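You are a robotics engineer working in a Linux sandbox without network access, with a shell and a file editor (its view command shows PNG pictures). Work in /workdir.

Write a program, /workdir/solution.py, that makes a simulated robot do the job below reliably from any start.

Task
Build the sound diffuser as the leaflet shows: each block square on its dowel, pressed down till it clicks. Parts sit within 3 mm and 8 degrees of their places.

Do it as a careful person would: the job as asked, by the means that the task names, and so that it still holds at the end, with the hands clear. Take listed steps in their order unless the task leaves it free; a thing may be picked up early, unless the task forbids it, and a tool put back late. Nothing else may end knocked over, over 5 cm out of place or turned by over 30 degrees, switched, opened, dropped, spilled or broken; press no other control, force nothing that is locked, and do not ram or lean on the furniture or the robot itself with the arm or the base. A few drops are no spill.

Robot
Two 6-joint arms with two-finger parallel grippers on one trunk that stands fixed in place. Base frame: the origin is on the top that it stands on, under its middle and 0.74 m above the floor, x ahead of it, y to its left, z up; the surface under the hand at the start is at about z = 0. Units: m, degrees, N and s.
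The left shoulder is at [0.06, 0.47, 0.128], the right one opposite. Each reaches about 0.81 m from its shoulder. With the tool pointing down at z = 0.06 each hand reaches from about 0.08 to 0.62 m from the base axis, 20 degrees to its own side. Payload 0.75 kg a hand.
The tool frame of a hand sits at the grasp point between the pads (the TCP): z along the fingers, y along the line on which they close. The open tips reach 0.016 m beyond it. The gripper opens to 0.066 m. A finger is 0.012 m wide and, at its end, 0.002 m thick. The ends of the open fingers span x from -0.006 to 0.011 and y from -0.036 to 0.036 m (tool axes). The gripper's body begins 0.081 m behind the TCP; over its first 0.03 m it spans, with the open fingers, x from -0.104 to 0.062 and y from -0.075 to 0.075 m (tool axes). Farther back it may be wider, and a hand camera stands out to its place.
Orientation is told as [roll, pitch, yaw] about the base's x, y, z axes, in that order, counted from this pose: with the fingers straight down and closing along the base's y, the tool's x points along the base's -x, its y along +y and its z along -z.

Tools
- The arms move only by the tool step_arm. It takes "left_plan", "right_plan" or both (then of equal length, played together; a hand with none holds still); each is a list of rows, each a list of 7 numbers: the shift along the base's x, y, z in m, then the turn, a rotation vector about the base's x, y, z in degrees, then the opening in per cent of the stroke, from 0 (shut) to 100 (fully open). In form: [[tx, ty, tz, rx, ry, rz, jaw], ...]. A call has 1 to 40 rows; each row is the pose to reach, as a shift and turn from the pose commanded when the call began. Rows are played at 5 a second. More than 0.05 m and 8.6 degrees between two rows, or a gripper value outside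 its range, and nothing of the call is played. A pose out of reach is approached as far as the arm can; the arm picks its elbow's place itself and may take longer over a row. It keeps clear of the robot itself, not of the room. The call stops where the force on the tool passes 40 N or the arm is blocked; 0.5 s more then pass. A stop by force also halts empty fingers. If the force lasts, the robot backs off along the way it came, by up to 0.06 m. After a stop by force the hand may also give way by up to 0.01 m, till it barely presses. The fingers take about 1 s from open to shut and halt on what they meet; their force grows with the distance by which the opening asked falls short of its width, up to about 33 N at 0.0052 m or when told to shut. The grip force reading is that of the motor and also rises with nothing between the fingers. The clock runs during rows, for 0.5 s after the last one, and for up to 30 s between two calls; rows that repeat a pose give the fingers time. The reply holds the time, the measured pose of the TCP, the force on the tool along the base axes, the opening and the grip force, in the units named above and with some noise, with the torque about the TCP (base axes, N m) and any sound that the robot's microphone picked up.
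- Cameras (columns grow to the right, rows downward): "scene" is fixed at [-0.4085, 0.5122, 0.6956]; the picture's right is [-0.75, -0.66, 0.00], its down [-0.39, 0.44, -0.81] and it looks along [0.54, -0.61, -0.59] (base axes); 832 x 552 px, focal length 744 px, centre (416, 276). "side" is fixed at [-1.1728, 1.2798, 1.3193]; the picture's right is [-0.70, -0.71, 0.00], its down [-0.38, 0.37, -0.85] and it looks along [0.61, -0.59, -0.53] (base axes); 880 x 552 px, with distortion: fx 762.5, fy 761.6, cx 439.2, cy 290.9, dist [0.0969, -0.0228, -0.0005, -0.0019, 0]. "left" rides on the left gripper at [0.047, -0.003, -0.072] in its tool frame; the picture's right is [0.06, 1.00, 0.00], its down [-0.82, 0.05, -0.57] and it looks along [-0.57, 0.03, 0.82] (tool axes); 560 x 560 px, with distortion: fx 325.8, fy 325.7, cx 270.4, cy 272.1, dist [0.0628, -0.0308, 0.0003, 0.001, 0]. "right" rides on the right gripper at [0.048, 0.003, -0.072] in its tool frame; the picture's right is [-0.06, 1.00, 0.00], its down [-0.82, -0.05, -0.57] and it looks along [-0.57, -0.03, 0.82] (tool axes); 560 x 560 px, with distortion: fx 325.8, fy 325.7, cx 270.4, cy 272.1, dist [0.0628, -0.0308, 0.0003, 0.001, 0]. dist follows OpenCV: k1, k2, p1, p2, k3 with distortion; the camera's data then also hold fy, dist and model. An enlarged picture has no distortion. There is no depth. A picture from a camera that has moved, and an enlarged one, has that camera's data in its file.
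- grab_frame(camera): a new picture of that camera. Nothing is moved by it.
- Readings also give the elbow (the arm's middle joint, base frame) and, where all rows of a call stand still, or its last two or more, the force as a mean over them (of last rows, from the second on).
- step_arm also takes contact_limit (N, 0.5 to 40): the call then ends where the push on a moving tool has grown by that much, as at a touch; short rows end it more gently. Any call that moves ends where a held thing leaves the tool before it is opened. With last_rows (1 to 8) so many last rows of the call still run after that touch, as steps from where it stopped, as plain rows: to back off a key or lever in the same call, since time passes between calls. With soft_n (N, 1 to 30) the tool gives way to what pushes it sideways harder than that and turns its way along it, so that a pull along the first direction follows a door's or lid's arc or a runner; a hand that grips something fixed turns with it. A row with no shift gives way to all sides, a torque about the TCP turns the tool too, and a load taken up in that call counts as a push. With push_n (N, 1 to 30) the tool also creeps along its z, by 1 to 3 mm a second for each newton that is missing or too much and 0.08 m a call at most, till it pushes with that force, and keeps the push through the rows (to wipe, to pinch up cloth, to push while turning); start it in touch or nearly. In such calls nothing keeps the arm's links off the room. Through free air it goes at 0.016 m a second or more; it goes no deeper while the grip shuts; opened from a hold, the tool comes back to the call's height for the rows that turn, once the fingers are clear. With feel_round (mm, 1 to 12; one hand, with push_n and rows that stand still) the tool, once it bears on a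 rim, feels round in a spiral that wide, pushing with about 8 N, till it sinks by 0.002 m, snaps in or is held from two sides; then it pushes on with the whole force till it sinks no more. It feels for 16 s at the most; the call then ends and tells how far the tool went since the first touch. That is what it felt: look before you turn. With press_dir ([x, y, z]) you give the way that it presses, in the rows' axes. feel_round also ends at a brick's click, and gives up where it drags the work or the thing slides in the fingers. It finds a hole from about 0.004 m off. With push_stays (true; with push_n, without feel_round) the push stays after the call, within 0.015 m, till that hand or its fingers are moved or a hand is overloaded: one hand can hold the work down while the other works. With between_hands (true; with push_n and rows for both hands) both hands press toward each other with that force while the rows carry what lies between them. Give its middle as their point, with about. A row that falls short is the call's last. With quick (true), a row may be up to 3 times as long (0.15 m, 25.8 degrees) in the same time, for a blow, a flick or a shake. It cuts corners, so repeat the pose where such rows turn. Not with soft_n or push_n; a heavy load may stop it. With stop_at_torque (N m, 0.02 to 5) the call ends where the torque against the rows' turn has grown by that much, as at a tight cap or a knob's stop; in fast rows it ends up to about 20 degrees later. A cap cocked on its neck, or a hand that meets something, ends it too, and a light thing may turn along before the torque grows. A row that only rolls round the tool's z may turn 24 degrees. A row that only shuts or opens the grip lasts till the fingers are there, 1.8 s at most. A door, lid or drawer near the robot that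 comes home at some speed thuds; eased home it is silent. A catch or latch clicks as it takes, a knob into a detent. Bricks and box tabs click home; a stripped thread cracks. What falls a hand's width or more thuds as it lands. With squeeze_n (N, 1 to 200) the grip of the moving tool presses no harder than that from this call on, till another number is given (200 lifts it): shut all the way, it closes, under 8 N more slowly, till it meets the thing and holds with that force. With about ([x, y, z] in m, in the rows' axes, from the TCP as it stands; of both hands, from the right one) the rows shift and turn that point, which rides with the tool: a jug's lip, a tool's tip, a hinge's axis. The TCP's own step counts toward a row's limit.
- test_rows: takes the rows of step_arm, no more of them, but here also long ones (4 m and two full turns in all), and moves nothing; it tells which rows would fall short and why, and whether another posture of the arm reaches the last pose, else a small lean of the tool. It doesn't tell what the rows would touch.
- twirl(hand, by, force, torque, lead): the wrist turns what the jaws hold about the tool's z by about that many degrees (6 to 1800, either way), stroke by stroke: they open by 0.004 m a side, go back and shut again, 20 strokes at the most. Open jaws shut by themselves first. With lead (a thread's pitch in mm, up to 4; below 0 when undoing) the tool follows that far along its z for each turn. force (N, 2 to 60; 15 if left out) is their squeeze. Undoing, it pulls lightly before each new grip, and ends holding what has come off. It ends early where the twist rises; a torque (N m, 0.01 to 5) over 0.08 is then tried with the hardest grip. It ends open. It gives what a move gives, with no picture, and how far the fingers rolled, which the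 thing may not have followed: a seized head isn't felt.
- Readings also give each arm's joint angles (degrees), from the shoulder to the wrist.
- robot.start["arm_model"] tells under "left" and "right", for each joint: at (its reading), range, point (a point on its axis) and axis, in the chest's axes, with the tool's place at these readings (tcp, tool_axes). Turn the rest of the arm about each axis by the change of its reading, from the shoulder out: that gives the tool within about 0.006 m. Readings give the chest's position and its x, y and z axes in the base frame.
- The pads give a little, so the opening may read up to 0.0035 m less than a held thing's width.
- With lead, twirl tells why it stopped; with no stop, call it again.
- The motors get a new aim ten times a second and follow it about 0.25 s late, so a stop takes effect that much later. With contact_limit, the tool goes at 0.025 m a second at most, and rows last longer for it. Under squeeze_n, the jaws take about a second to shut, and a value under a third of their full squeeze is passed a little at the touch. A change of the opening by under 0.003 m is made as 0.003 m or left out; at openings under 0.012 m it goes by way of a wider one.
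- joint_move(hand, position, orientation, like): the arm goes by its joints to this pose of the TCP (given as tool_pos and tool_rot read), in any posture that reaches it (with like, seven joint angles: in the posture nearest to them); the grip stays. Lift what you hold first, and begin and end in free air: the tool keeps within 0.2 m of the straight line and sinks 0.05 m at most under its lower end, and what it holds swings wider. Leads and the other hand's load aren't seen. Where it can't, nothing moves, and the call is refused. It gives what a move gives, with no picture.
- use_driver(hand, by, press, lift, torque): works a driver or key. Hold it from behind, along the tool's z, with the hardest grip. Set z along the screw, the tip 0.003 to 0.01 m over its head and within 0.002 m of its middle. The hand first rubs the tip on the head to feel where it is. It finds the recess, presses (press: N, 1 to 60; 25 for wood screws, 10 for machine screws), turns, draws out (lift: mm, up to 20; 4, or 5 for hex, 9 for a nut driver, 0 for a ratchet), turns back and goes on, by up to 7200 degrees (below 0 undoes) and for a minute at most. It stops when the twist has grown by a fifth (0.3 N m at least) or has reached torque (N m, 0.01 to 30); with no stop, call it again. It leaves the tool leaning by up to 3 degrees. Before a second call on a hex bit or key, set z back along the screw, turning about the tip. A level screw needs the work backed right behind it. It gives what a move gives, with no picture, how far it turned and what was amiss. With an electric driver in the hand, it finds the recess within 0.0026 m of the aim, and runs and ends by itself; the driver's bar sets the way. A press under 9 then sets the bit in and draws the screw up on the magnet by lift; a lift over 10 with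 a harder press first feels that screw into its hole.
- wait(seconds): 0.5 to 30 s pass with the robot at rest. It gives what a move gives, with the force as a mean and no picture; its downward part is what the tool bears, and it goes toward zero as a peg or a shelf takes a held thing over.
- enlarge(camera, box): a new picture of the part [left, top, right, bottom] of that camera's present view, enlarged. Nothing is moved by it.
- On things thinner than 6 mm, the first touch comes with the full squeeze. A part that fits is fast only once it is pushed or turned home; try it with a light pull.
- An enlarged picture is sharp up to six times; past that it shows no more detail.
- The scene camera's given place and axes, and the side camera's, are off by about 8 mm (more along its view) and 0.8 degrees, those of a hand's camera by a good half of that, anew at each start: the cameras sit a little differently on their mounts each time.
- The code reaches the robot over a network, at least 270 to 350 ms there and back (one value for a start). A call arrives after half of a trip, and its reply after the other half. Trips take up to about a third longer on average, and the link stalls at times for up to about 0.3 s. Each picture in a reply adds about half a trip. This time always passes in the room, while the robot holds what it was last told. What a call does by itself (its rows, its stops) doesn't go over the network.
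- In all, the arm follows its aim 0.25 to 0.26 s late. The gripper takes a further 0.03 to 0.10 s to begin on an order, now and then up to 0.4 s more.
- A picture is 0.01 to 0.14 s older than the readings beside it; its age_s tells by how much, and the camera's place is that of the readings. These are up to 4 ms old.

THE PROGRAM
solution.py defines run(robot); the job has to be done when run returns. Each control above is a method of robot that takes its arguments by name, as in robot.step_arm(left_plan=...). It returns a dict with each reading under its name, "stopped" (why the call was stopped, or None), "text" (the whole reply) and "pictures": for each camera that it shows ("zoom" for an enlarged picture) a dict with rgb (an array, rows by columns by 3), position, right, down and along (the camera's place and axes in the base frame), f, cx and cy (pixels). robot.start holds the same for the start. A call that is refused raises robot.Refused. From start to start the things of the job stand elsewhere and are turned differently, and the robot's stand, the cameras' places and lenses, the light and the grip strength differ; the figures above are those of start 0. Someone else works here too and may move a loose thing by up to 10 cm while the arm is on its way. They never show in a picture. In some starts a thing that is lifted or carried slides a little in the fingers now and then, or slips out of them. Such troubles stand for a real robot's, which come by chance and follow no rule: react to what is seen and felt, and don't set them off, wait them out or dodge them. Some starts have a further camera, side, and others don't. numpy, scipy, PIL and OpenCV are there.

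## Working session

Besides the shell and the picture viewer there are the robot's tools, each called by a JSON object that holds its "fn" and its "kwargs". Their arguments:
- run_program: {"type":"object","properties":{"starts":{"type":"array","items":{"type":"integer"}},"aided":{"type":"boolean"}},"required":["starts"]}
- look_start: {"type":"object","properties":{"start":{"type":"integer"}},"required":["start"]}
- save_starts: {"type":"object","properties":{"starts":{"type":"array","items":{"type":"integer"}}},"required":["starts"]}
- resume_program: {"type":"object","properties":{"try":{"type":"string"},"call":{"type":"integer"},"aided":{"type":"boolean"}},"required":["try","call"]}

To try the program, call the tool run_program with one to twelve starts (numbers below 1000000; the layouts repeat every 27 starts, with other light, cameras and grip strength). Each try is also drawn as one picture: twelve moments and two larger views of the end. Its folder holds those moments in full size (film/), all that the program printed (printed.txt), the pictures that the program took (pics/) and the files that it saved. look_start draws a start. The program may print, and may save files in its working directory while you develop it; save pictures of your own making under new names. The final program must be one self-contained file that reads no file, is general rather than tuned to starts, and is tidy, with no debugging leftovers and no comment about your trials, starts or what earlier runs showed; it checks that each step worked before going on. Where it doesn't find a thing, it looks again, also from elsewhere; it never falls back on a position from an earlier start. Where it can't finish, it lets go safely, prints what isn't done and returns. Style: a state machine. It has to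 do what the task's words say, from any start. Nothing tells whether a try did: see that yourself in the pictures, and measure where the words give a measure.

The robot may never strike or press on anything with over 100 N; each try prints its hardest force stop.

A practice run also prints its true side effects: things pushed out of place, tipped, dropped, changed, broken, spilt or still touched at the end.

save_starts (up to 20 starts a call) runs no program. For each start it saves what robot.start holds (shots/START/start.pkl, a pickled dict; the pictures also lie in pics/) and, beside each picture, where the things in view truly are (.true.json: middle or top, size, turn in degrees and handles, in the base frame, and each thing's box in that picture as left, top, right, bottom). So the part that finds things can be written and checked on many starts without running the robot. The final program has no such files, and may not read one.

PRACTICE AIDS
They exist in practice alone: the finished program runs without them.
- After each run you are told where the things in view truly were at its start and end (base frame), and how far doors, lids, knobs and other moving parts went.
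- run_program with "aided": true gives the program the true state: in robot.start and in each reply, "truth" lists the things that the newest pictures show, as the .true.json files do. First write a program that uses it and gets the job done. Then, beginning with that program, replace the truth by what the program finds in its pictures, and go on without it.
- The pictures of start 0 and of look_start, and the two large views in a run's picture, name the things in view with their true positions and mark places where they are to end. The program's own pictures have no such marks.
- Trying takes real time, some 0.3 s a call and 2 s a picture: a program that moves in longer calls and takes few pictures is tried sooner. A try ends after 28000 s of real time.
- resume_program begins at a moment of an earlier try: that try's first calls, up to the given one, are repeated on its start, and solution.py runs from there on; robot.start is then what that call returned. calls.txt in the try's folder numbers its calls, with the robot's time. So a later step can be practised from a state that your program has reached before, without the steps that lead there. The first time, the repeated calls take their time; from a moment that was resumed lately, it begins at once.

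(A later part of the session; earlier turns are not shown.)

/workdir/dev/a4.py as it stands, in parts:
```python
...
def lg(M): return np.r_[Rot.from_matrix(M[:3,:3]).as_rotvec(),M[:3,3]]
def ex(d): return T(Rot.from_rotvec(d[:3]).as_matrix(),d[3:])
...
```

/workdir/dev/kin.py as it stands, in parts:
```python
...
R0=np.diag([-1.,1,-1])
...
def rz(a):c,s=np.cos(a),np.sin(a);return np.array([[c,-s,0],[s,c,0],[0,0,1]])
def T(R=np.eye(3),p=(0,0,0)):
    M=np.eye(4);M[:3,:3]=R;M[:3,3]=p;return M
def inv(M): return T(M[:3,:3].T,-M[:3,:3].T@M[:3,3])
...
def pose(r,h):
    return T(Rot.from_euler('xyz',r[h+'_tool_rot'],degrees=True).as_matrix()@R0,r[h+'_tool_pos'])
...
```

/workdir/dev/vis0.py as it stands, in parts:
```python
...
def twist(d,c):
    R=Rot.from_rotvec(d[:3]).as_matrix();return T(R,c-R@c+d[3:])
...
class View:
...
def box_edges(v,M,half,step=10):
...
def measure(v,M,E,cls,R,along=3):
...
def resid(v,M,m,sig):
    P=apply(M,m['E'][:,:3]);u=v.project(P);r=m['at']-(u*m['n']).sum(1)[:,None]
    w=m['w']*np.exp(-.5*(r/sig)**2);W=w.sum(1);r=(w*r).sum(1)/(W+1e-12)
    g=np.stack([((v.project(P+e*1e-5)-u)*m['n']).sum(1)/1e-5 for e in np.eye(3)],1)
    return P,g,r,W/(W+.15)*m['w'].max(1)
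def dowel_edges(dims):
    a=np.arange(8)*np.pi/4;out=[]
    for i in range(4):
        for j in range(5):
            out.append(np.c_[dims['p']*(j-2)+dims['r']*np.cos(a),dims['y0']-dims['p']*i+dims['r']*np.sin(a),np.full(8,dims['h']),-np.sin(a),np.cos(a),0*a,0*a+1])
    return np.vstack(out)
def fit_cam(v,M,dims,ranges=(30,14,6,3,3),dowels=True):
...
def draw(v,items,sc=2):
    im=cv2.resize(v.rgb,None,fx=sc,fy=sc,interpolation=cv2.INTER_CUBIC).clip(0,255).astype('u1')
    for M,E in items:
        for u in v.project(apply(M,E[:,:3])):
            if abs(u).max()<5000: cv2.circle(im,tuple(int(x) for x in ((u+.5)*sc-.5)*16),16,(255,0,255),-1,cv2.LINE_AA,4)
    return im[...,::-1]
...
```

View /workdir/m.png

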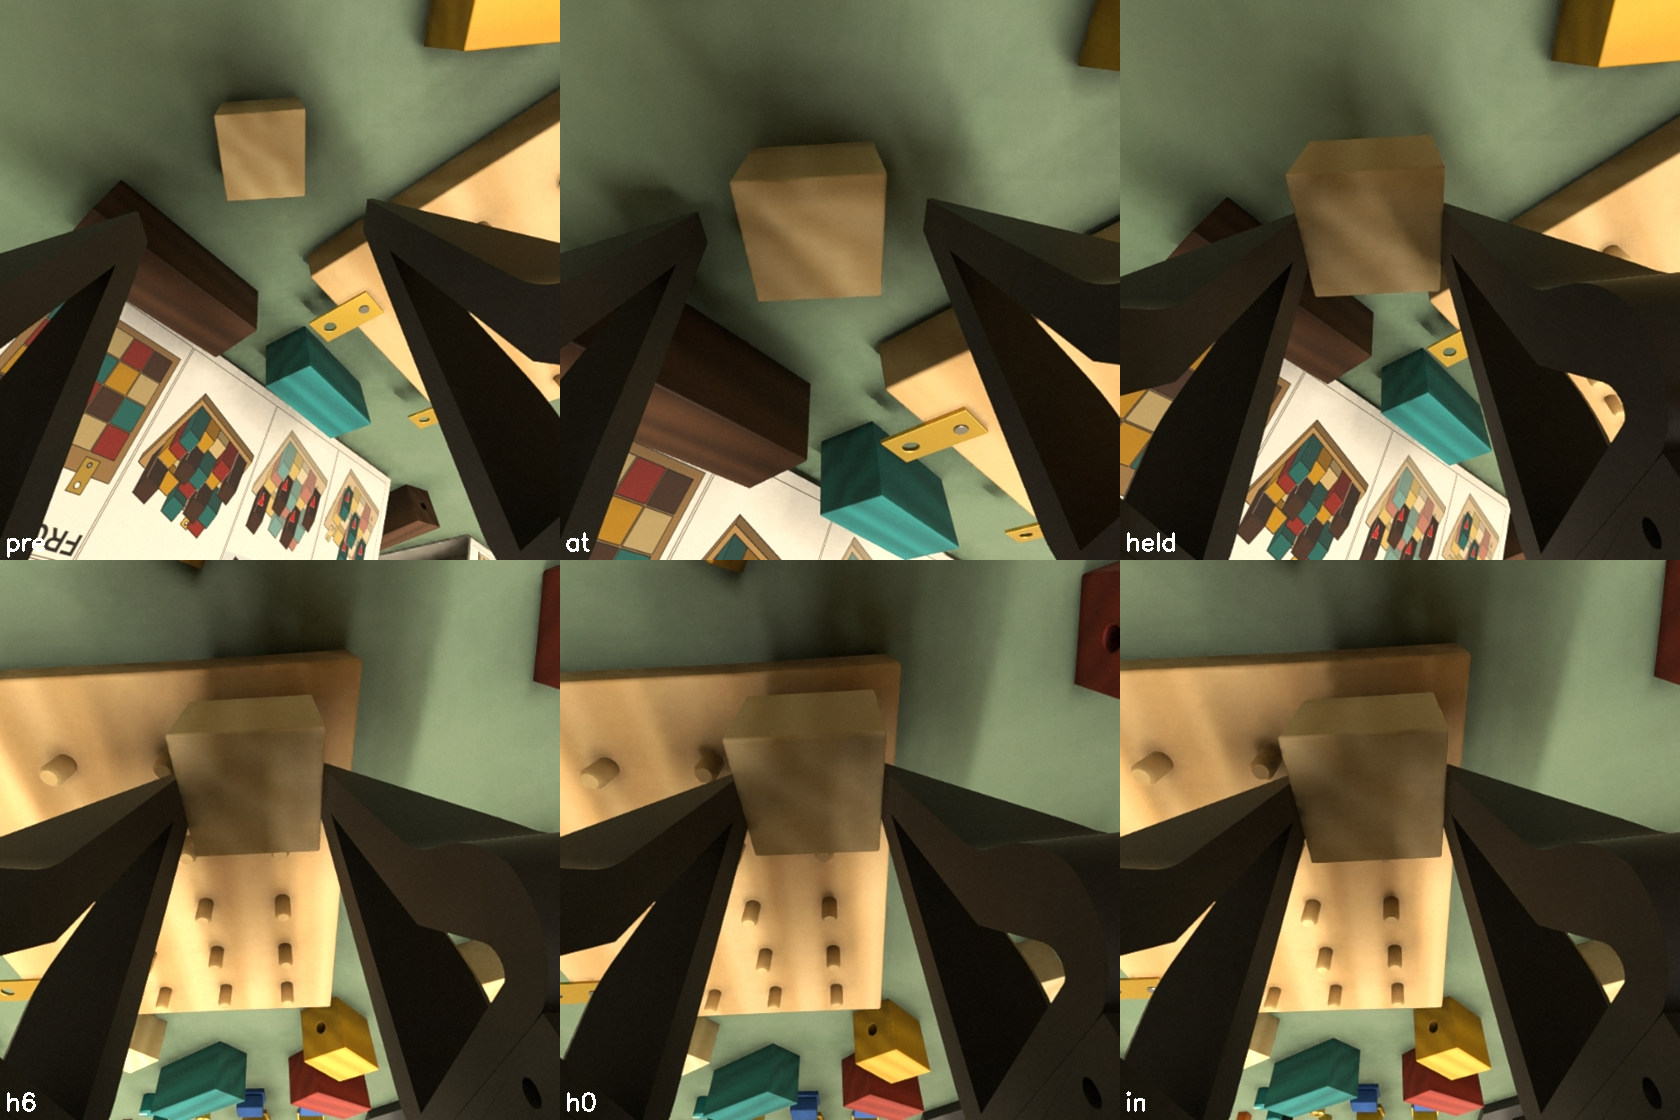

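```bash
cd /workdir/dev; cat > a8.py <<'E'
from a4 import *
import glob,sys
np.set_printoptions(precision=1)
dims=dict(d=.196,t=.022,p=.04,r=.00275,y0=.052,h=.024)
log=pickle.load(open(sorted(glob.glob('../runs/*/log.pkl'))[-1],'rb'))
B=T(rz(-np.pi/2),[.325,.01,.011]);h='right'
def fit_body(v,M,half,cls,ranges=(30,14,6,3,3)):
    for R in ranges:
        m=measure(v,M,box_edges(v,M,half),cls,R)
        for sig in np.geomspace(R/1.5,max(.7,R/6),6):
            P,g,r,w=resid(v,M,m,sig);c=M[:3,3];J=np.c_[np.cross(P-c,g),g]
            H=J.T@(J*w[:,None])/sig**2+np.diag([1/.05**2]*3+[1/.01**2]*3)
            M=twist(np.linalg.solve(H,J.T@(w*r)/sig**2),c)@M
    return M,np.sqrt((w*r*r).sum()/w.sum()),w.sum(),np.sqrt(np.diag(np.linalg.inv(H)))*U*.3
ims=[]
for tag,Mt,r,pic in log:
    v=View(pic);X=inv(pose(r,h))@v.pose;v.pose=Mt@ex(np.array([-0.54,-0.02,-0.28,-0.97,4.69,0.01])/U)@X;C=v.pose
    M=T(rz(np.radians(54)),[.4,-.17,.015]) if tag in('pre','at') else Mt@T(R0,[0,0,.017])
    if tag[0] in 'hi' and tag!='held':
        o=fit_cam(v,B,dims,(8,5,3,3));print('   cam',lg(v.pose@inv(C))[:3]*57.3,(v.pose-C)[:3,3]*1e3,o[1:3])
    M,rms,n,sd=fit_body(v,M,np.array([.019,.019,.015]),'wood')
    print(tag,M[:3,3]*1e3,'inhand',lg(inv(Mt@inv(C)@v.pose)@M@T(R0))*U,round(rms,2),int(n),sd)
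    ims.append(draw(v,[(M,box_edges(v,M,np.array([.019,.019,.015]))),(B,dowel_edges(dims))],1))
cv2.imwrite('../m.png',np.hstack([ims[i] for i in(1,2,8)]))
E
python3 a8.py
```

```text
pre [ 398.7 -170.5   10.4] inhand [-0.1  1.6 -0.8  4.5  2.7 97.9] 0.15 34 [0.2 0.3 0.1 0.1 0.1 0.1]
at [ 399.3 -170.4   10.9] inhand [-0.3  0.1 -0.   0.1  0.  21.7] 0.28 47 [0.1 0.1 0.1 0.  0.  0. ]
held [ 397.9 -173.3   67.6] inhand [-0.2  0.6 -0.   2.1 -0.5 21.5] 0.24 28 [0.1 0.1 0.1 0.  0.  0.1]
   cam [0.  0.2 0. ] [ 0.5 -0.4 -0.5] (np.float64(0.37548547364551743), np.float64(77.08046433051953))
h6 [263.3 -78.8  68.5] inhand [ 8.4 -2.3  2.9  8.3  0.2  3.2] 0.48 9 [0.2 0.6 0.2 0.1 0.1 0.1]
   cam [0.1 0.  0. ] [ 0.1 -0.4 -0.7] (np.float64(0.34953285511048), np.float64(81.3980715615211))
h4 [260.2 -76.1  61.7] inhand [ 4.5  1.9  2.3  6.3  1.8 10.7] 0.29 9 [0.2 0.5 0.2 0.1 0.1 0.2]
   cam [0.  0.1 0. ] [ 0.3 -0.2 -0.5] (np.float64(0.33562363551919683), np.float64(71.26178722862456))
h3 [259.9 -77.8  67.7] inhand [-1.   0.3  0.1  8.2  0.9  4. ] 0.28 9 [0.2 0.5 0.1 0.1 0.1 0.2]
   cam [ 0.1 -0.   0. ] [-0.  -0.3 -0.8] (np.float64(0.35941913730286956), np.float64(83.1235236707377))
h2 [258.6 -87.6  71.2] inhand [-6.1 19.2 -2.5 17.6  1.2  0.3] 0.56 7 [0.8 0.3 0.2 0.2 0.2 0.7]
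   cam [0.  0.1 0. ] [ 0.4 -0.5 -0.6] (np.float64(0.37079086637313674), np.float64(84.11844543969502))
h1 [254.4 -75.7  60.6] inhand [-11.8   3.8  -0.3   5.9   4.1  11.8] 0.43 11 [0.3 0.2 0.2 0.  0.1 0.2]
   cam [ 0. -0.  0.] [ 0.2 -0.6 -0.7] (np.float64(0.3738643859629602), np.float64(85.28227587779514))
h0 [253.4 -77.2  58.6] inhand [-11.3   4.6  -0.6   5.9   3.6  12.9] 0.46 11 [0.2 0.1 0.1 0.  0.1 0.2]
   cam [-0.   0.1  0. ] [ 0.4 -0.8 -0.4] (np.float64(0.3867149854324561), np.float64(82.56981494121794))
in [256.9 -77.1  54.4] inhand [ 1.5  7.3  0.9  9.3  1.5 12.4] 0.49 11 [0.2 0.3 0.1 0.1 0.1 0.1]
out [257.6 -71.5 102.9] inhand [-8.1 -0.5  0.   0.9 -1.4 13. ] 0.41 19 [0.8 0.1 0.1 0.  0.3 0.2]
```

```bash
cd /workdir
python3 - <<'E'
import json,glob,numpy as np
P=[]
for i in range(20):
    th={}
    for f in glob.glob(f'shots/{i}/pics/*.true.json'):
        for t in json.load(open(f))['things']: th[tuple(t['centre'])]=t
    P+=[t['centre'][:2] for t in th.values() if 'block' in t['name']]
P=np.array(P)
for x in np.arange(.65,-.1,-.05):
    print('%5.2f'%x,''.join('%2s'%(((abs(P[:,0]-x)<=.025)&(abs(P[:,1]-y)<=.025)).sum() or '.') for y in np.arange(.8,-.71,-.05)))
print(P.min(0),P.max(0))
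E
mkdir -p dev/src; cat > dev/src/a_base.py <<'E'
"""Builds the sound diffuser: twenty blocks, each pressed on to its dowel in the leaflet's order.

Each arm first calibrates its joints and its camera on the board, then the table is surveyed. A block
that lies on its side is stood up on a free spot, hole down, taken again from above, lined up with its
dowel by eye and pressed till it clicks. Lengths are in metres, angles in radians, poses are 4 x 4.
"""
import itertools

import cv2
import numpy as np
from scipy.optimize import least_squares
from scipy.spatial.transform import Rotation

# ---------------------------------------------------------------------------------------- the kit

DEG = np.pi / 180
WIDTH = 0.038
LENGTH = {"cream": 0.03, "yellow": 0.05, "red": 0.07, "teal": 0.09, "brown": 0.11}  # in the order of the steps
LEAFLET = (("red", "cream", "teal", "yellow", "brown"),  # "from above", with the hangers at the top
           ("teal", "brown", "red", "cream", "yellow"),
           ("cream", "yellow", "teal", "brown", "red"),
           ("brown", "red", "cream", "yellow", "teal"))
SLOTS = list(itertools.product(range(4), range(5)))
PITCH = 0.04
FIRST_ROW = 0.052                           # the board's frame: middle of its face, y toward the hangers
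SLAB = np.array([0.11, 0.098, 0.011])       # half sizes
FACE_Z = 0.026
DOWEL_HEIGHT = 0.013
DOWEL_TIP = 0.00275                         # radius
HANGER = np.array([0.009, 0.021, 0.001])    # half sizes
HANGER_AT = (0.07, 0.099)

# --------------------------------------------------------------------------------------- geometry

X, Y, Z = np.eye(3)
CORNERS = np.array(list(itertools.product((-1, 1), repeat=3)), float)


def rx(a):
    c, s = np.cos(a), np.sin(a)
    return np.array([[1, 0, 0], [0, c, -s], [0, s, c]])


def ry(a):
    c, s = np.cos(a), np.sin(a)
    return np.array([[c, 0, s], [0, 1, 0], [-s, 0, c]])


def rz(a):
    c, s = np.cos(a), np.sin(a)
    return np.array([[c, -s, 0], [s, c, 0], [0, 0, 1]])


def frame(rotation=np.eye(3), place=(0, 0, 0)):
    pose = np.eye(4)
    pose[:3, :3] = rotation
    pose[:3, 3] = place
    return pose


def shift(x=0.0, y=0.0, z=0.0):
    return frame(place=(x, y, z))


def inverse(pose):
    return frame(pose[:3, :3].T, -pose[:3, :3].T @ pose[:3, 3])


def apply(pose, points):
    return np.asarray(points) @ pose[:3, :3].T + pose[:3, 3]


def difference(pose, origin):
    """The turn and the shift, in base axes, that lead from origin to pose."""
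    turn = cv2.Rodrigues(pose[:3, :3] @ origin[:3, :3].T)[0].ravel()
    return np.concatenate([turn, pose[:3, 3] - origin[:3, 3]])


def displaced(pose, step):
    """The pose after a turn about its own origin and a shift; undoes difference()."""
    step = np.asarray(step, float)
    return frame(cv2.Rodrigues(step[:3])[0] @ pose[:3, :3], pose[:3, 3] + step[3:])


def distance(a, b):
    return float(np.linalg.norm(a[:3, 3] - b[:3, 3]))


def angle(a, b):
    return float(np.linalg.norm(difference(a, b)[:3]))


def heading(vector):
    return float(np.arctan2(vector[1], vector[0]))


def slot_pose(slot):
    """The foot of a dowel in the board's frame."""
    return shift(PITCH * (slot[1] - 2), FIRST_ROW - PITCH * slot[0])


# ------------------------------------------------------------------------------------- kinematics

SHOULDER = {"left": np.array([0.06, 0.47, 0.128]), "right": np.array([0.06, -0.47, 0.128])}
MIRROR = {"left": np.array([-1, 1, 1, -1, 1, -1]), "right": np.ones(6)}
UPPER_ARM, ELBOW_BEND, FOREARM, HAND = 0.30585, 11.227 * DEG, 0.3, 0.1997
DOWN = np.diag([-1.0, 1.0, -1.0])
WRIST_TO_TOOL = np.array([[0.0, 0, 1], [0, 1, 0], [-1, 0, 0]])
JOINT_LOW = np.array([-170, -98, 22, -168, 18, -168]) * DEG     # clear of the stops and the singular postures
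JOINT_HIGH = np.array([170, 64, 165, 168, 120, 168]) * DEG
STROKE = 0.066
TIP = 0.016                                                     # of the fingers, beyond the tool's origin


def tool_axes(yaw, lean=0.0, roll=0.0):
    """Fingers down, leaning toward the heading yaw, with the camera on the side that they lean away from."""
    return rz(yaw) @ ry(-lean) @ rx(roll) @ DOWN


def linkage(side, q):
    """The elbow, the wrist and the tool's pose at these joint angles."""
    base = rz(q[0])
    elbow = SHOULDER[side] + base @ ry(q[1] + ELBOW_BEND)[:, 2] * UPPER_ARM
    forearm = base @ ry(q[1] + q[2] - np.pi / 2)
    wrist = elbow + forearm[:, 0] * FOREARM
    hand = forearm @ rx(q[3]) @ ry(q[4]) @ rx(q[5])
    return elbow, wrist, frame(hand @ WRIST_TO_TOOL, wrist + hand[:, 0] * HAND)


def forward(side, q):
    return linkage(side, q)[2]


def solve(side, pose):
    """Joint angles for a tool pose, elbow up; a wrist out of reach gives the stretched arm."""
    hand = pose[:3, :3] @ WRIST_TO_TOOL.T
    wrist = pose[:3, 3] - hand[:, 0] * HAND - SHOULDER[side]
    span = min(max(float(wrist @ wrist), 0.01) ** 0.5, UPPER_ARM + FOREARM - 1e-6)
    at_shoulder = np.arccos((UPPER_ARM ** 2 + span ** 2 - FOREARM ** 2) / (2 * UPPER_ARM * span))
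    at_elbow = np.arccos((UPPER_ARM ** 2 + FOREARM ** 2 - span ** 2) / (2 * UPPER_ARM * FOREARM))
    q0 = heading(wrist)
    q1 = np.arctan2(np.hypot(wrist[0], wrist[1]), wrist[2]) - at_shoulder - ELBOW_BEND
    q2 = ELBOW_BEND + np.pi - at_elbow
    rest = (rz(q0) @ ry(q1 + q2 - np.pi / 2)).T @ hand
    return np.array([q0, q1, q2, np.arctan2(rest[1, 0], -rest[2, 0]), np.arccos(min(max(rest[0, 0], -1), 1)),
                     np.arctan2(rest[0, 1], rest[0, 2])])


def reach(side, pose, margin=0.0):
    """Joint angles for a pose that the arm takes with ease, or None."""
    q = solve(side, pose)
    return q if (q > JOINT_LOW + margin).all() and (q < JOINT_HIGH - margin).all() else None


def jacobian(side, q, point=(0, 0, 0)):
    """Turn and shift of a point of the tool for each joint."""
    at = shift(*point)
    pose = forward(side, q) @ at
    return np.array([difference(forward(side, q + 1e-4 * e) @ at, pose) for e in np.eye(6)]).T / 1e-4


def weight_torque(q):
    """What the arm's own weight asks of each joint, in N m."""
    forearm = ry(q[1] + q[2] - np.pi / 2)
    pitch = forearm @ rx(q[3]) @ ry(q[4])
    hand = pitch @ rx(q[5]) @ [0.09, 0, 0.015]
    wrist = 8.83 * np.array([-hand[1], hand[0], 0])
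    elbow = wrist[1] + 4.15 * forearm[0, 0]
    shoulder = elbow + 22.4 * UPPER_ARM * np.sin(q[1] + ELBOW_BEND)
    return np.array([0, shoulder, elbow, wrist @ forearm[:, 0], wrist @ pitch[:, 1], wrist @ pitch[:, 0]])


E
cat > dev/src/b_vision.py <<'E'
# ----------------------------------------------------------------------------------------- vision

FINGER = np.array([(x, y, z) for z, xs, thickness in ((0.016, (-0.006, 0.011), 0.003), (-0.01, (-0.014, 0.018), 0.012),
                                                      (-0.045, (-0.026, 0.032), 0.025), (-0.06, (-0.027, 0.032), 0.025))
                   for x in xs for y in (0, thickness)])    # outline of the finger on +y, from its pad outward


class Box:
    """A rigid box: the pose of its middle, its half sizes and the name of its colour."""

    def __init__(self, colour, pose, half):
        self.colour, self.pose, self.half = colour, pose, np.asarray(half, float)

    def corners(self):
        return apply(self.pose, CORNERS * self.half)

    def moved(self, motion):
        return Box(self.colour, motion @ self.pose, self.half)


class Block(Box):
    """A block; its z runs along its length, and hole > 0 is evidence that the hole is in the -z end."""

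    def __init__(self, colour, pose):
        super().__init__(colour, pose, (WIDTH / 2, WIDTH / 2, LENGTH[colour] / 2))
        self.hole = 0.0
        self.failures = 0


def colour_classes(rgb, table):
    """Masks by colour. table is the table's (log red / green, log blue / green, green) in the same light."""
    log = np.log(rgb + 4)
    a = log[..., 0] - log[..., 1] - table[0]
    b = log[..., 2] - log[..., 1] - table[1]
    bright = rgb[..., 1] / table[2]
    warm = (a > 0.13) & (a < 0.68)
    reddish = b > 0.31 - 1.12 * a
    wood = warm & ~reddish & (b > -0.6) & (bright > 0.3)
    return {"table": (abs(a) < 0.11) & (b > -0.3) & (b < 0.1) & (bright < 1.9),
            "teal": a < -0.2,
            "red": a > 0.68,
            "yellow": warm & (b < -0.5),
            "brown": warm & (a > 0.25) & (b > -0.5) & (reddish | (bright < 0.5)),
            "cream": wood,
            "wood": wood,
            "paper": (a > 0.03) & (a < 0.26) & (b > -0.06) & (b < 0.32) & (bright > 1.3)}


class View:
    """One picture of a hand's camera, with what the arm read when it was taken."""

    def __init__(self, picture, side, reading, gap, table):
        self.rgb = picture["rgb"].astype(np.float32)
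        self.focal = np.array([picture["f"], picture.get("fy", picture["f"])])
        self.centre = np.array([picture["cx"], picture["cy"]]) - 0.5
        self.dist = np.array(picture.get("dist", np.zeros(5)), float)
        self.size = np.array(self.rgb.shape[1::-1])
        self.side, self.reading, self.gap = side, reading, gap
        self.pose = self.tool = self.fingers = None
        smooth = cv2.GaussianBlur(self.rgb, (0, 0), 0.9)
        log = np.log(smooth[::3, ::3] + 4).reshape(-1, 3)
        tone = np.column_stack([log[:, 0] - log[:, 1], log[:, 2] - log[:, 1], smooth[::3, ::3, 1].ravel()])
        green = (abs(tone[:, 0] - table[0]) < 0.1) & (abs(tone[:, 1] - table[1]) < 0.15) & (tone[:, 2] > 40)
        self.table = np.median(tone[green], axis=0) if green.sum() > 600 else table
        self.masks = colour_classes(smooth, self.table)

    def place(self, tool, mount):
        """Sets where the camera was, and masks the fingers."""
        self.tool, self.pose = tool, tool @ mount
        mask = np.zeros(self.rgb.shape[:2], np.uint8)
        for sign in (-1, 1):
            outline = self.project(apply(tool, (FINGER + Y * self.gap / 2) * [1, sign, 1]))
            cv2.fillConvexPoly(mask, cv2.convexHull(outline.clip(-5000, 5000).astype(np.int32)), 1)
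        self.fingers = cv2.dilate(mask, np.ones((13, 13), np.uint8)) > 0

    def project(self, points):
        local = (points - self.pose[:3, 3]) @ self.pose[:3, :3]
        depth = np.maximum(local[..., 2], 1e-4)
        x, y = local[..., 0] / depth, local[..., 1] / depth
        r = np.minimum(x * x + y * y, 2.5)
        k1, k2, p1, p2 = self.dist[:4]
        radial = 1 + r * (k1 + k2 * r)
        xy = np.clip(x * y, -2, 2)
        return np.stack([x * radial + 2 * p1 * xy + p2 * (r + 2 * np.minimum(x * x, 2.5)),
                         y * radial + 2 * p2 * xy + p1 * (r + 2 * np.minimum(y * y, 2.5))], -1) * self.focal + self.centre

    def pixels(self, points, behind_fingers=False):
        """Rows and columns of these points, and which of them the picture shows."""
        uv = self.project(points)
        shown = ((uv > 4) & (uv < self.size - 5)).all(-1)
        index = np.where(shown[..., None], uv + 0.5, 0).astype(int)
        index = index[..., 1], index[..., 0]
        return index, shown if behind_fingers else shown & ~self.fingers[index]

    def sample(self, uv):
        return cv2.remap(self.rgb, uv.astype(np.float32), None, cv2.INTER_LINEAR, borderMode=cv2.BORDER_REPLICATE)

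    def hidden(self, points, boxes):
        """Which points have one of these boxes between them and the camera."""
        hidden = np.zeros(len(points), bool)
        rays = points - self.pose[:3, 3]
        short = 1 - 0.003 / np.linalg.norm(rays, axis=1)
        for box in boxes:
            eye = (self.pose[:3, 3] - box.pose[:3, 3]) @ box.pose[:3, :3]
            local = rays @ box.pose[:3, :3] + 1e-12
            half = box.half + 0.0006
            low, high = (-half - eye) / local, (half - eye) / local
            enter, leave = np.minimum(low, high).max(1), np.maximum(low, high).min(1)
            hidden |= (enter < leave) & (enter < short) & (leave > 0)
        return hidden


def box_edges(view, box):
    """Samples on the edges that face the camera: rows of point, direction, inner point, is it the outline."""
    eye = apply(inverse(box.pose), view.pose[:3, 3])
    rows = [np.zeros((0, 10))]
    for k, si, sj in itertools.product(range(3), (-1, 1), (-1, 1)):
        i, j = (k + 1) % 3, (k + 2) % 3
        faces = int(si * eye[i] > box.half[i]) + int(sj * eye[j] > box.half[j])
        if faces:
            ends = np.zeros((2, 3))
            ends[:, i], ends[:, j], ends[:, k] = si * box.half[i], sj * box.half[j], (-box.half[k], box.half[k])
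            span = np.linalg.norm(np.diff(view.project(apply(box.pose, ends)), axis=0))
            count = int(np.clip(span / 10, 1, 40))
            points = ends[0] + (np.arange(count)[:, None] + 0.75) / (count + 0.5) * (ends[1] - ends[0])
            rows.append(np.column_stack([apply(box.pose, points), np.tile(box.pose[:3, k], (count, 1)),
                                         apply(box.pose, points * 0.99), np.full(count, faces == 1)]))
    return np.vstack(rows)


def disc_edges(centres):
    """The same rows for the flat tips of dowels."""
    turn = np.arange(8) * np.pi / 4
    out = np.tile(np.column_stack([np.cos(turn), np.sin(turn), 0 * turn]), (len(centres), 1))
    centres = np.repeat(centres, 8, axis=0)
    return np.column_stack([centres + out * DOWEL_TIP, np.cross(Z, out), centres, np.ones(len(out))])


def find_edges(view, rows, colour, radius):
    """Searches across each sample for steps in colour: the normals, up to three places on each, their weights."""
    uv = view.project(rows[:, :3])
    along = view.project(rows[:, :3] + 1e-3 * rows[:, 3:6]) - uv
    along /= np.linalg.norm(along, axis=1, keepdims=True) + 1e-12
    normal = along[:, ::-1] * [-1, 1]
    normal *= np.sign(((uv - view.project(rows[:, 6:9])) * normal).sum(1, keepdims=True))
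    across = np.arange(-radius - 2.5, radius + 2.6, 0.5)
    strip = np.arange(-1, 2) if colour == "dowel" else np.arange(-3, 4)
    grid = uv[:, None, None] + across[:, None, None] * normal[:, None, None] + strip[:, None] * along[:, None, None]
    profile = view.sample(grid.reshape(len(uv), -1, 2)).reshape(len(uv), len(across), len(strip), 3).mean(2)
    step = profile[:, 7:-3] - profile[:, 3:-7]
    strength = np.linalg.norm(step, axis=2)
    inside, outside = colour_classes(profile[:, :-10], view.table), colour_classes(profile[:, 10:], view.table)
    if colour == "dowel":
        likely = inside["wood"] & outside["wood"] & (step.sum(2) < 0)
    else:
        own = inside[colour] | (profile[:, :-10].max(2) < 32) & ~inside["table"]
        alike = outside[colour] | (profile[:, 10:].max(2) < 32) & ~outside["table"]
        likely = own * np.where(rows[:, 9:] > 0, np.where(outside[colour], 0.35, 1), alike)
    weight = np.clip((strength / (profile[:, 5:-5].mean(2) + 25) - 0.05) / 0.2, 0, 1) * likely
    before, peak, after = strength[:, :-2], strength[:, 1:-1], strength[:, 2:]
    weight = weight[:, 1:-1] * ((peak >= before) & (peak > after))
    offset = across[6:-6] + np.clip(0.25 * (before - after) / np.minimum(before - 2 * peak + after, -1e-6), -0.5, 0.5)
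    best = np.argsort(-weight, axis=1)[:, :3]
    places = np.take_along_axis(offset, best, 1) + (uv * normal).sum(1, keepdims=True)
    return normal, places, np.take_along_axis(weight, best, 1)


class Fit:
    """A rigid thing's pose, fitted to the edges in one view.

    parts are its boxes and dowels the tips of its bare dowels, both in its own frame; spread is how far
    (turn, shift) the guess may be off, radii are the search widths in pixels, others may hide it.
    support is the share of the expected edges that were found, count their number.
    """

    def __init__(self, view, guess, parts, spread, radii, others=(), dowels=(), held=False):
        self.pose, self.support, self.count = guess, 0.0, 0.0
        self.information = np.zeros((6, 6))
        prior = np.diag(np.asarray(spread, float) ** -2)
        for radius in radii:
            boxes = [part.moved(self.pose) for part in parts]
            groups = [(box.colour, box_edges(view, box), box) for box in boxes if box.colour != "brass"]
            if len(dowels) and radius <= 3:
                groups.append(("dowel", disc_edges(apply(self.pose, dowels)), None))
            found = []
            for colour, rows, owner in groups:
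                rows = rows[view.pixels(rows[:, :3], held)[1]]
                rows = rows[~view.hidden(rows[:, :3], [box for box in [*boxes, *others] if box is not owner])]
                if len(rows):
                    found.append((apply(inverse(self.pose), rows[:, :3]), *find_edges(view, rows, colour, radius)))
            if not found:
                return
            local, normal, places, weights = map(np.concatenate, zip(*found))
            for sigma in np.geomspace(radius / 1.5, max(0.7, radius / 6), 6):
                points = apply(self.pose, local)
                seen = (view.project(points + 1e-5 * np.eye(4, 3, -1)[:, None]) * normal).sum(2)
                slope = (seen[1:] - seen[0]).T / 1e-5
                errors = places - seen[0][:, None]
                share = weights * np.exp(-0.5 * (errors / sigma) ** 2)
                total = share.sum(1)
                error = (share * errors).sum(1) / (total + 1e-12)
                trust = total / (total + 0.15) * weights.max(1) / sigma ** 2
                design = np.hstack([np.cross(points - self.pose[:3, 3], slope), slope])
                self.information = design.T @ (design * trust[:, None])
                pull = design.T @ (trust * error) - prior @ difference(self.pose, guess)
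                self.pose = displaced(self.pose, np.linalg.solve(self.information + prior, pull))
            hit = ((abs(errors) < 1.0) & (weights > 0.1)).any(1)
            self.support, self.count = float(hit.mean()), int(hit.sum())


def fit_block(view, block, spread, radii, others=(), held=False):
    return Fit(view, block.pose, [Box(block.colour, np.eye(4), block.half)], spread, radii, others, held=held)


def spread(tilt, yaw, level, height):
    """Six standard deviations from degrees and millimetres."""
    return np.array([tilt * DEG, tilt * DEG, yaw * DEG, level / 1000, level / 1000, height / 1000])


class Board:
    """The dowel board and the blocks that are on it, by slot and in its own frame."""

    def __init__(self, pose):
        self.pose = pose
        self.seated = {}

    def parts(self):
        hangers = [Box("brass", shift(sign * HANGER_AT[0], HANGER_AT[1], HANGER[2]), HANGER) for sign in (-1, 1)]
        return [Box("wood", shift(z=-SLAB[2]), SLAB), *hangers, *self.seated.values()]

    def boxes(self):
        return [part.moved(self.pose) for part in self.parts()]

    def dowels(self):
        return np.array([slot_pose(slot)[:3, 3] + Z * DOWEL_HEIGHT for slot in SLOTS if slot not in self.seated])

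    def fit(self, view, doubt, radii, others=(), guess=None):
        return Fit(view, self.pose if guess is None else guess, self.parts(), doubt, radii, others, self.dowels())

    def search(self, view, near=None):
        """Finds the board anywhere in a view, or within 0.06 m and 12 degrees of near; returns the best fit."""
        grid = Grid(0.004)
        index, shown = view.pixels(grid.points(FACE_Z))
        wood, table = (view.masks[name][index] & shown for name in ("wood", "table"))
        yaws = np.arange(0, 180, 4) * DEG if near is None else heading(near[:3, 0]) + np.arange(-12, 13, 3) * DEG
        allowed = True if near is None else np.linalg.norm(grid.points(FACE_Z) - near[:3, 3], axis=2) < 0.06
        guesses = grid.rectangles(wood - 2.0 * table, 1.0 * table - wood, SLAB[:2], yaws, allowed, 0.016)
        fits = []
        for _, place, yaw in guesses[:3 if self.seated else 1]:
            for turn in (0, np.pi) if near is None else (0,):
                fits.append(self.fit(view, spread(4, 5, 15, 15), (24, 12, 6, 3, 3),
                                     guess=frame(rz(yaw + turn), (*place, FACE_Z))))
        return max(fits, key=lambda fit: fit.count)


class Grid:
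    """Square cells over the table; rows run along x, columns along y."""

    def __init__(self, cell, low=(-0.12, -0.76), high=(0.8, 0.8)):
        self.cell, self.low = cell, np.array(low)
        self.shape = tuple(int(n) for n in np.ceil((np.array(high) - low) / cell))

    def points(self, z=0.0):
        x, y = np.indices(self.shape) * self.cell + self.low[:, None, None]
        return np.stack([x, y, np.full(self.shape, z)], -1)

    def index(self, points):
        index = np.clip((points[..., :2] - self.low) / self.cell + 0.5, 0, np.array(self.shape) - 1).astype(int)
        return index[..., 0], index[..., 1]

    def fill(self, image, points, value):
        """Paints the convex hull of these points."""
        cells = (points[:, 1::-1] - self.low[::-1]) / self.cell
        cv2.fillConvexPoly(image, cv2.convexHull((cells * 16).astype(np.int32)), value, shift=4)

    def rectangles(self, inner, outer, half, yaws, allowed, rim):
        """For each yaw the best (score, place, yaw) of a rectangle with inner inside and outer on a rim round it."""
        radius = int((np.hypot(*half) + rim) / self.cell) + 1
        cells = (np.indices((2 * radius + 1,) * 2).transpose(1, 2, 0) - radius) * self.cell
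        results = []
        for yaw in yaws:
            beyond = (abs(cells @ rz(yaw)[:2, :2]) - half).max(2)
            score = 0
            for image, kernel, share in ((inner, beyond < 0, 1.0), (outer, (beyond > 0) & (beyond < rim), 0.5)):
                score = score + cv2.filter2D(image.astype(np.float32), -1, np.float32(kernel * share / kernel.sum()),
                                             borderType=cv2.BORDER_CONSTANT)
            best = np.unravel_index(np.argmax(np.where(allowed, score, -9)), self.shape)
            results.append((float(score[best]), self.low + np.array(best) * self.cell, yaw))
        return sorted(results, key=lambda result: -result[0])


E
cat > dev/lib.py <<'E'
import glob,pickle,sys,time,os
for _f in sorted(glob.glob('/workdir/dev/src/*.py')): exec(compile(open(_f).read(),_f,'exec'))
np.set_printoptions(precision=2,suppress=True,linewidth=170)
U=np.array([57.3]*3+[1000]*3)
def draw(v,boxes=(),dowels=(),sc=1,text='',gamma=1):
    im=cv2.resize(v.rgb,None,fx=sc,fy=sc,interpolation=cv2.INTER_CUBIC).clip(0,255)
    im=(255*(im/255)**gamma).astype('u1')
    rows=[box_edges(v,b) for b in boxes]+([disc_edges(dowels)] if len(dowels) else [])
    for E in rows:
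        for u in v.project(E[:,:3]):
            if abs(u).max()<5000: cv2.circle(im,tuple(int(x) for x in ((u+.5)*sc-.5)*16),14,(255,0,255),-1,cv2.LINE_AA,4)
    cs,_=cv2.findContours(v.fingers.astype('u1'),0,1);cv2.drawContours(im,[(c*sc).astype('i4') for c in cs],-1,(0,120,255))
    cv2.putText(im,text,(5,im.shape[0]-8),0,.6,(255,255,255),2)
    return im
def sheet(ims,n=3,f='/workdir/m.png'):
    ims=list(ims)
    while len(ims)%n: ims.append(ims[0]*0)
    cv2.imwrite(f,np.vstack([np.hstack(ims[i:i+n]) for i in range(0,len(ims),n)])[...,::-1])
E
cat > dev/t1.py <<'E'
from lib import *
board,log=pickle.load(open('../runs/004_start4/cal.pkl','rb'));B=Board(None);ims=[]
for h,_,r,pic in log[::3]:
    tool=frame(Rotation.from_euler('xyz',r[h+'_tool_rot'],degrees=True).as_matrix()@DOWN,r[h+'_tool_pos'])
    C=frame(Rotation.from_matrix(np.array([pic['right'],pic['down'],pic['along']]).T).as_matrix(),pic['position'])
    t=time.time();v=View(pic,h,None,r[h+'_finger_gap'],np.array([-.09,-.3,85]));v.place(tool,inverse(tool)@C)
    f=B.search(v);print(h,f.count,round(f.support,2),f.pose[:3,3]*1e3,round(heading(f.pose[:3,0])*57.3),round(time.time()-t,2));B.pose=f.pose
    ims.append(draw(v,B.boxes(),apply(B.pose,B.dowels())))
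sheet([ims[i] for i in(0,2,9)])
E
cd dev; python3 t1.py
```

```text
 0.65  . . . . . . . . . . . . . . . . . . . . . . 1 . . . . . . . .
 0.60  . . . . . . . . 1 . 2 . . . . . . . . . . . 1 1 . . . . . . .
 0.55  . . . . . . . . . 1 2 1 . . . . . . . 1 . 1 . . 1 . . . . . .
 0.50  . . . . . . . . 1 2 . 2 2 . 3 . 4 . 1 1 1 . 3 2 . . . . . . .
 0.45  . . . . . . . . . . 2 4 1 . 2 1 . 1 1 3 1 3 1 2 3 3 1 . . . .
 0.40  . . . . . . . . . 2 3 5 2 1 . 1 . . 2 4 4 3 1 1 . 2 1 . . . .
 0.35  . . . . . . . . . 1 4 4 2 1 1 . . . . 4 4 . 3 . 3 1 2 . . . .
 0.30  . . . . . . . . . 1 1 . 4 . . . . . 2 4 2 2 1 1 2 1 1 . . . .
 0.25  . . . . . . . . . . 2 4 1 1 . . . . . 2 3 2 2 4 2 1 3 . . . .
 0.20  . . . . . . . . . 1 3 5 3 2 2 1 2 2 1 3 1 2 2 1 1 2 . . . . .
 0.15  . . . . . . . . . . 2 1 2 1 1 4 2 4 . 3 4 4 1 1 1 . . . . . .
 0.10  . . . . . . . . . 1 2 4 . 6 3 6 2 4 3 3 2 3 3 1 . . . . . . .
 0.05  . . . . . . . . . . 1 1 1 . 1 . . . 1 2 1 4 3 . . . . . . . .
-0.00  . . . . . . . . . . . . . . . . . . . 1 1 . . . . . . . . . .
-0.05  . . . . . . . . . . . . . . . . . . . . . . . . . . . . . . .
[ 0.012 -0.516] [0.635 0.41 ]
left 187 0.78 [280.9   54.81  31.8 ] -88 0.41
left 69 0.25 [253.24  27.29  17.8 ] 3 0.36
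left 241 0.97 [272.17  53.08  27.61] -89 0.39
left 65 0.25 [260.55  13.02  18.48] -178 0.39
left 207 0.96 [273.17  54.5   27.68] -89 0.38
left 214 0.99 [272.37  58.01  24.56] -89 0.38
left 192 0.98 [273.3   58.84  28.25] -88 0.38
left 68 0.27 [275.83  43.85  29.75] -90 0.37
right 221 0.99 [270.78  54.83  28.81] -90 0.38
right 182 0.99 [265.55  62.52  32.99] -90 0.36
right 205 0.97 [271.93  56.32  32.4 ] -90 0.34
right 45 0.18 [269.46  89.92  11.54] 179 0.4
right 221 0.98 [271.54  57.74  32.05] -89 0.38
right 216 0.89 [267.77  54.38  29.44] -90 0.38
right 41 0.18 [267.55 108.53  15.23] 179 0.38
```

View /workdir/m.png

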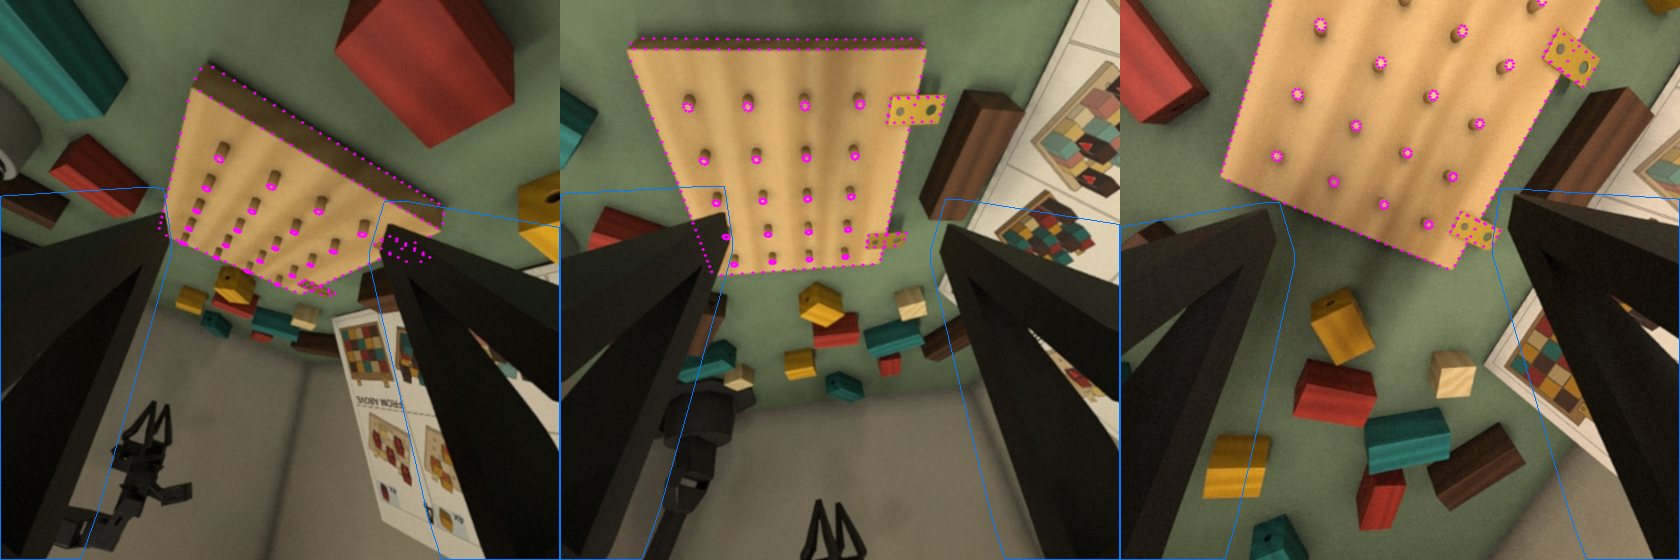

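```bash
cd /workdir/dev; cat > t2.py <<'E'
from lib import *
s=pickle.load(open('../shots/3/start.pkl','rb'));p=s['pictures']['scene']
def proj(p,P):
    Q=(np.array(P)-p['position'])@np.array([p['right'],p['down'],p['along']]).T;return Q[:2]/Q[2]*p['f']+[p['cx'],p['cy']]
ims=[]
for st in(1,4):
    p=pickle.load(open(f'../shots/{st}/start.pkl','rb'))['pictures']['scene'];im=p['rgb'].copy()
    for x in np.arange(-.2,.21,.1):
        for z in np.arange(0,.71,.1):
            u=proj(p,[x,0,z]).astype(int);cv2.circle(im,tuple(map(int,u)),2,(255,255,0) if abs(x)>.01 else (255,0,0),-1)
    for y in(-.47,.47):
        for r,z in((.1,0.0),(.07,.08)):
            for a in np.arange(0,6.28,.3): cv2.circle(im,tuple(map(int,proj(p,[.06+r*np.cos(a),y+r*np.sin(a),z]))),1,(0,255,255),-1)
    for x,y in[(x,-.65) for x in np.arange(0,.71,.1)]+[(.7,y) for y in np.arange(-.6,.7,.1)]+[(-.05,y) for y in np.arange(-.6,.7,.1)]: cv2.circle(im,tuple(map(int,proj(p,[x,y,0]))),2,(255,0,255),-1)
    ims.append(im)
sheet(ims,2)
E
python3 t2.py
```

```text
(no output)
```

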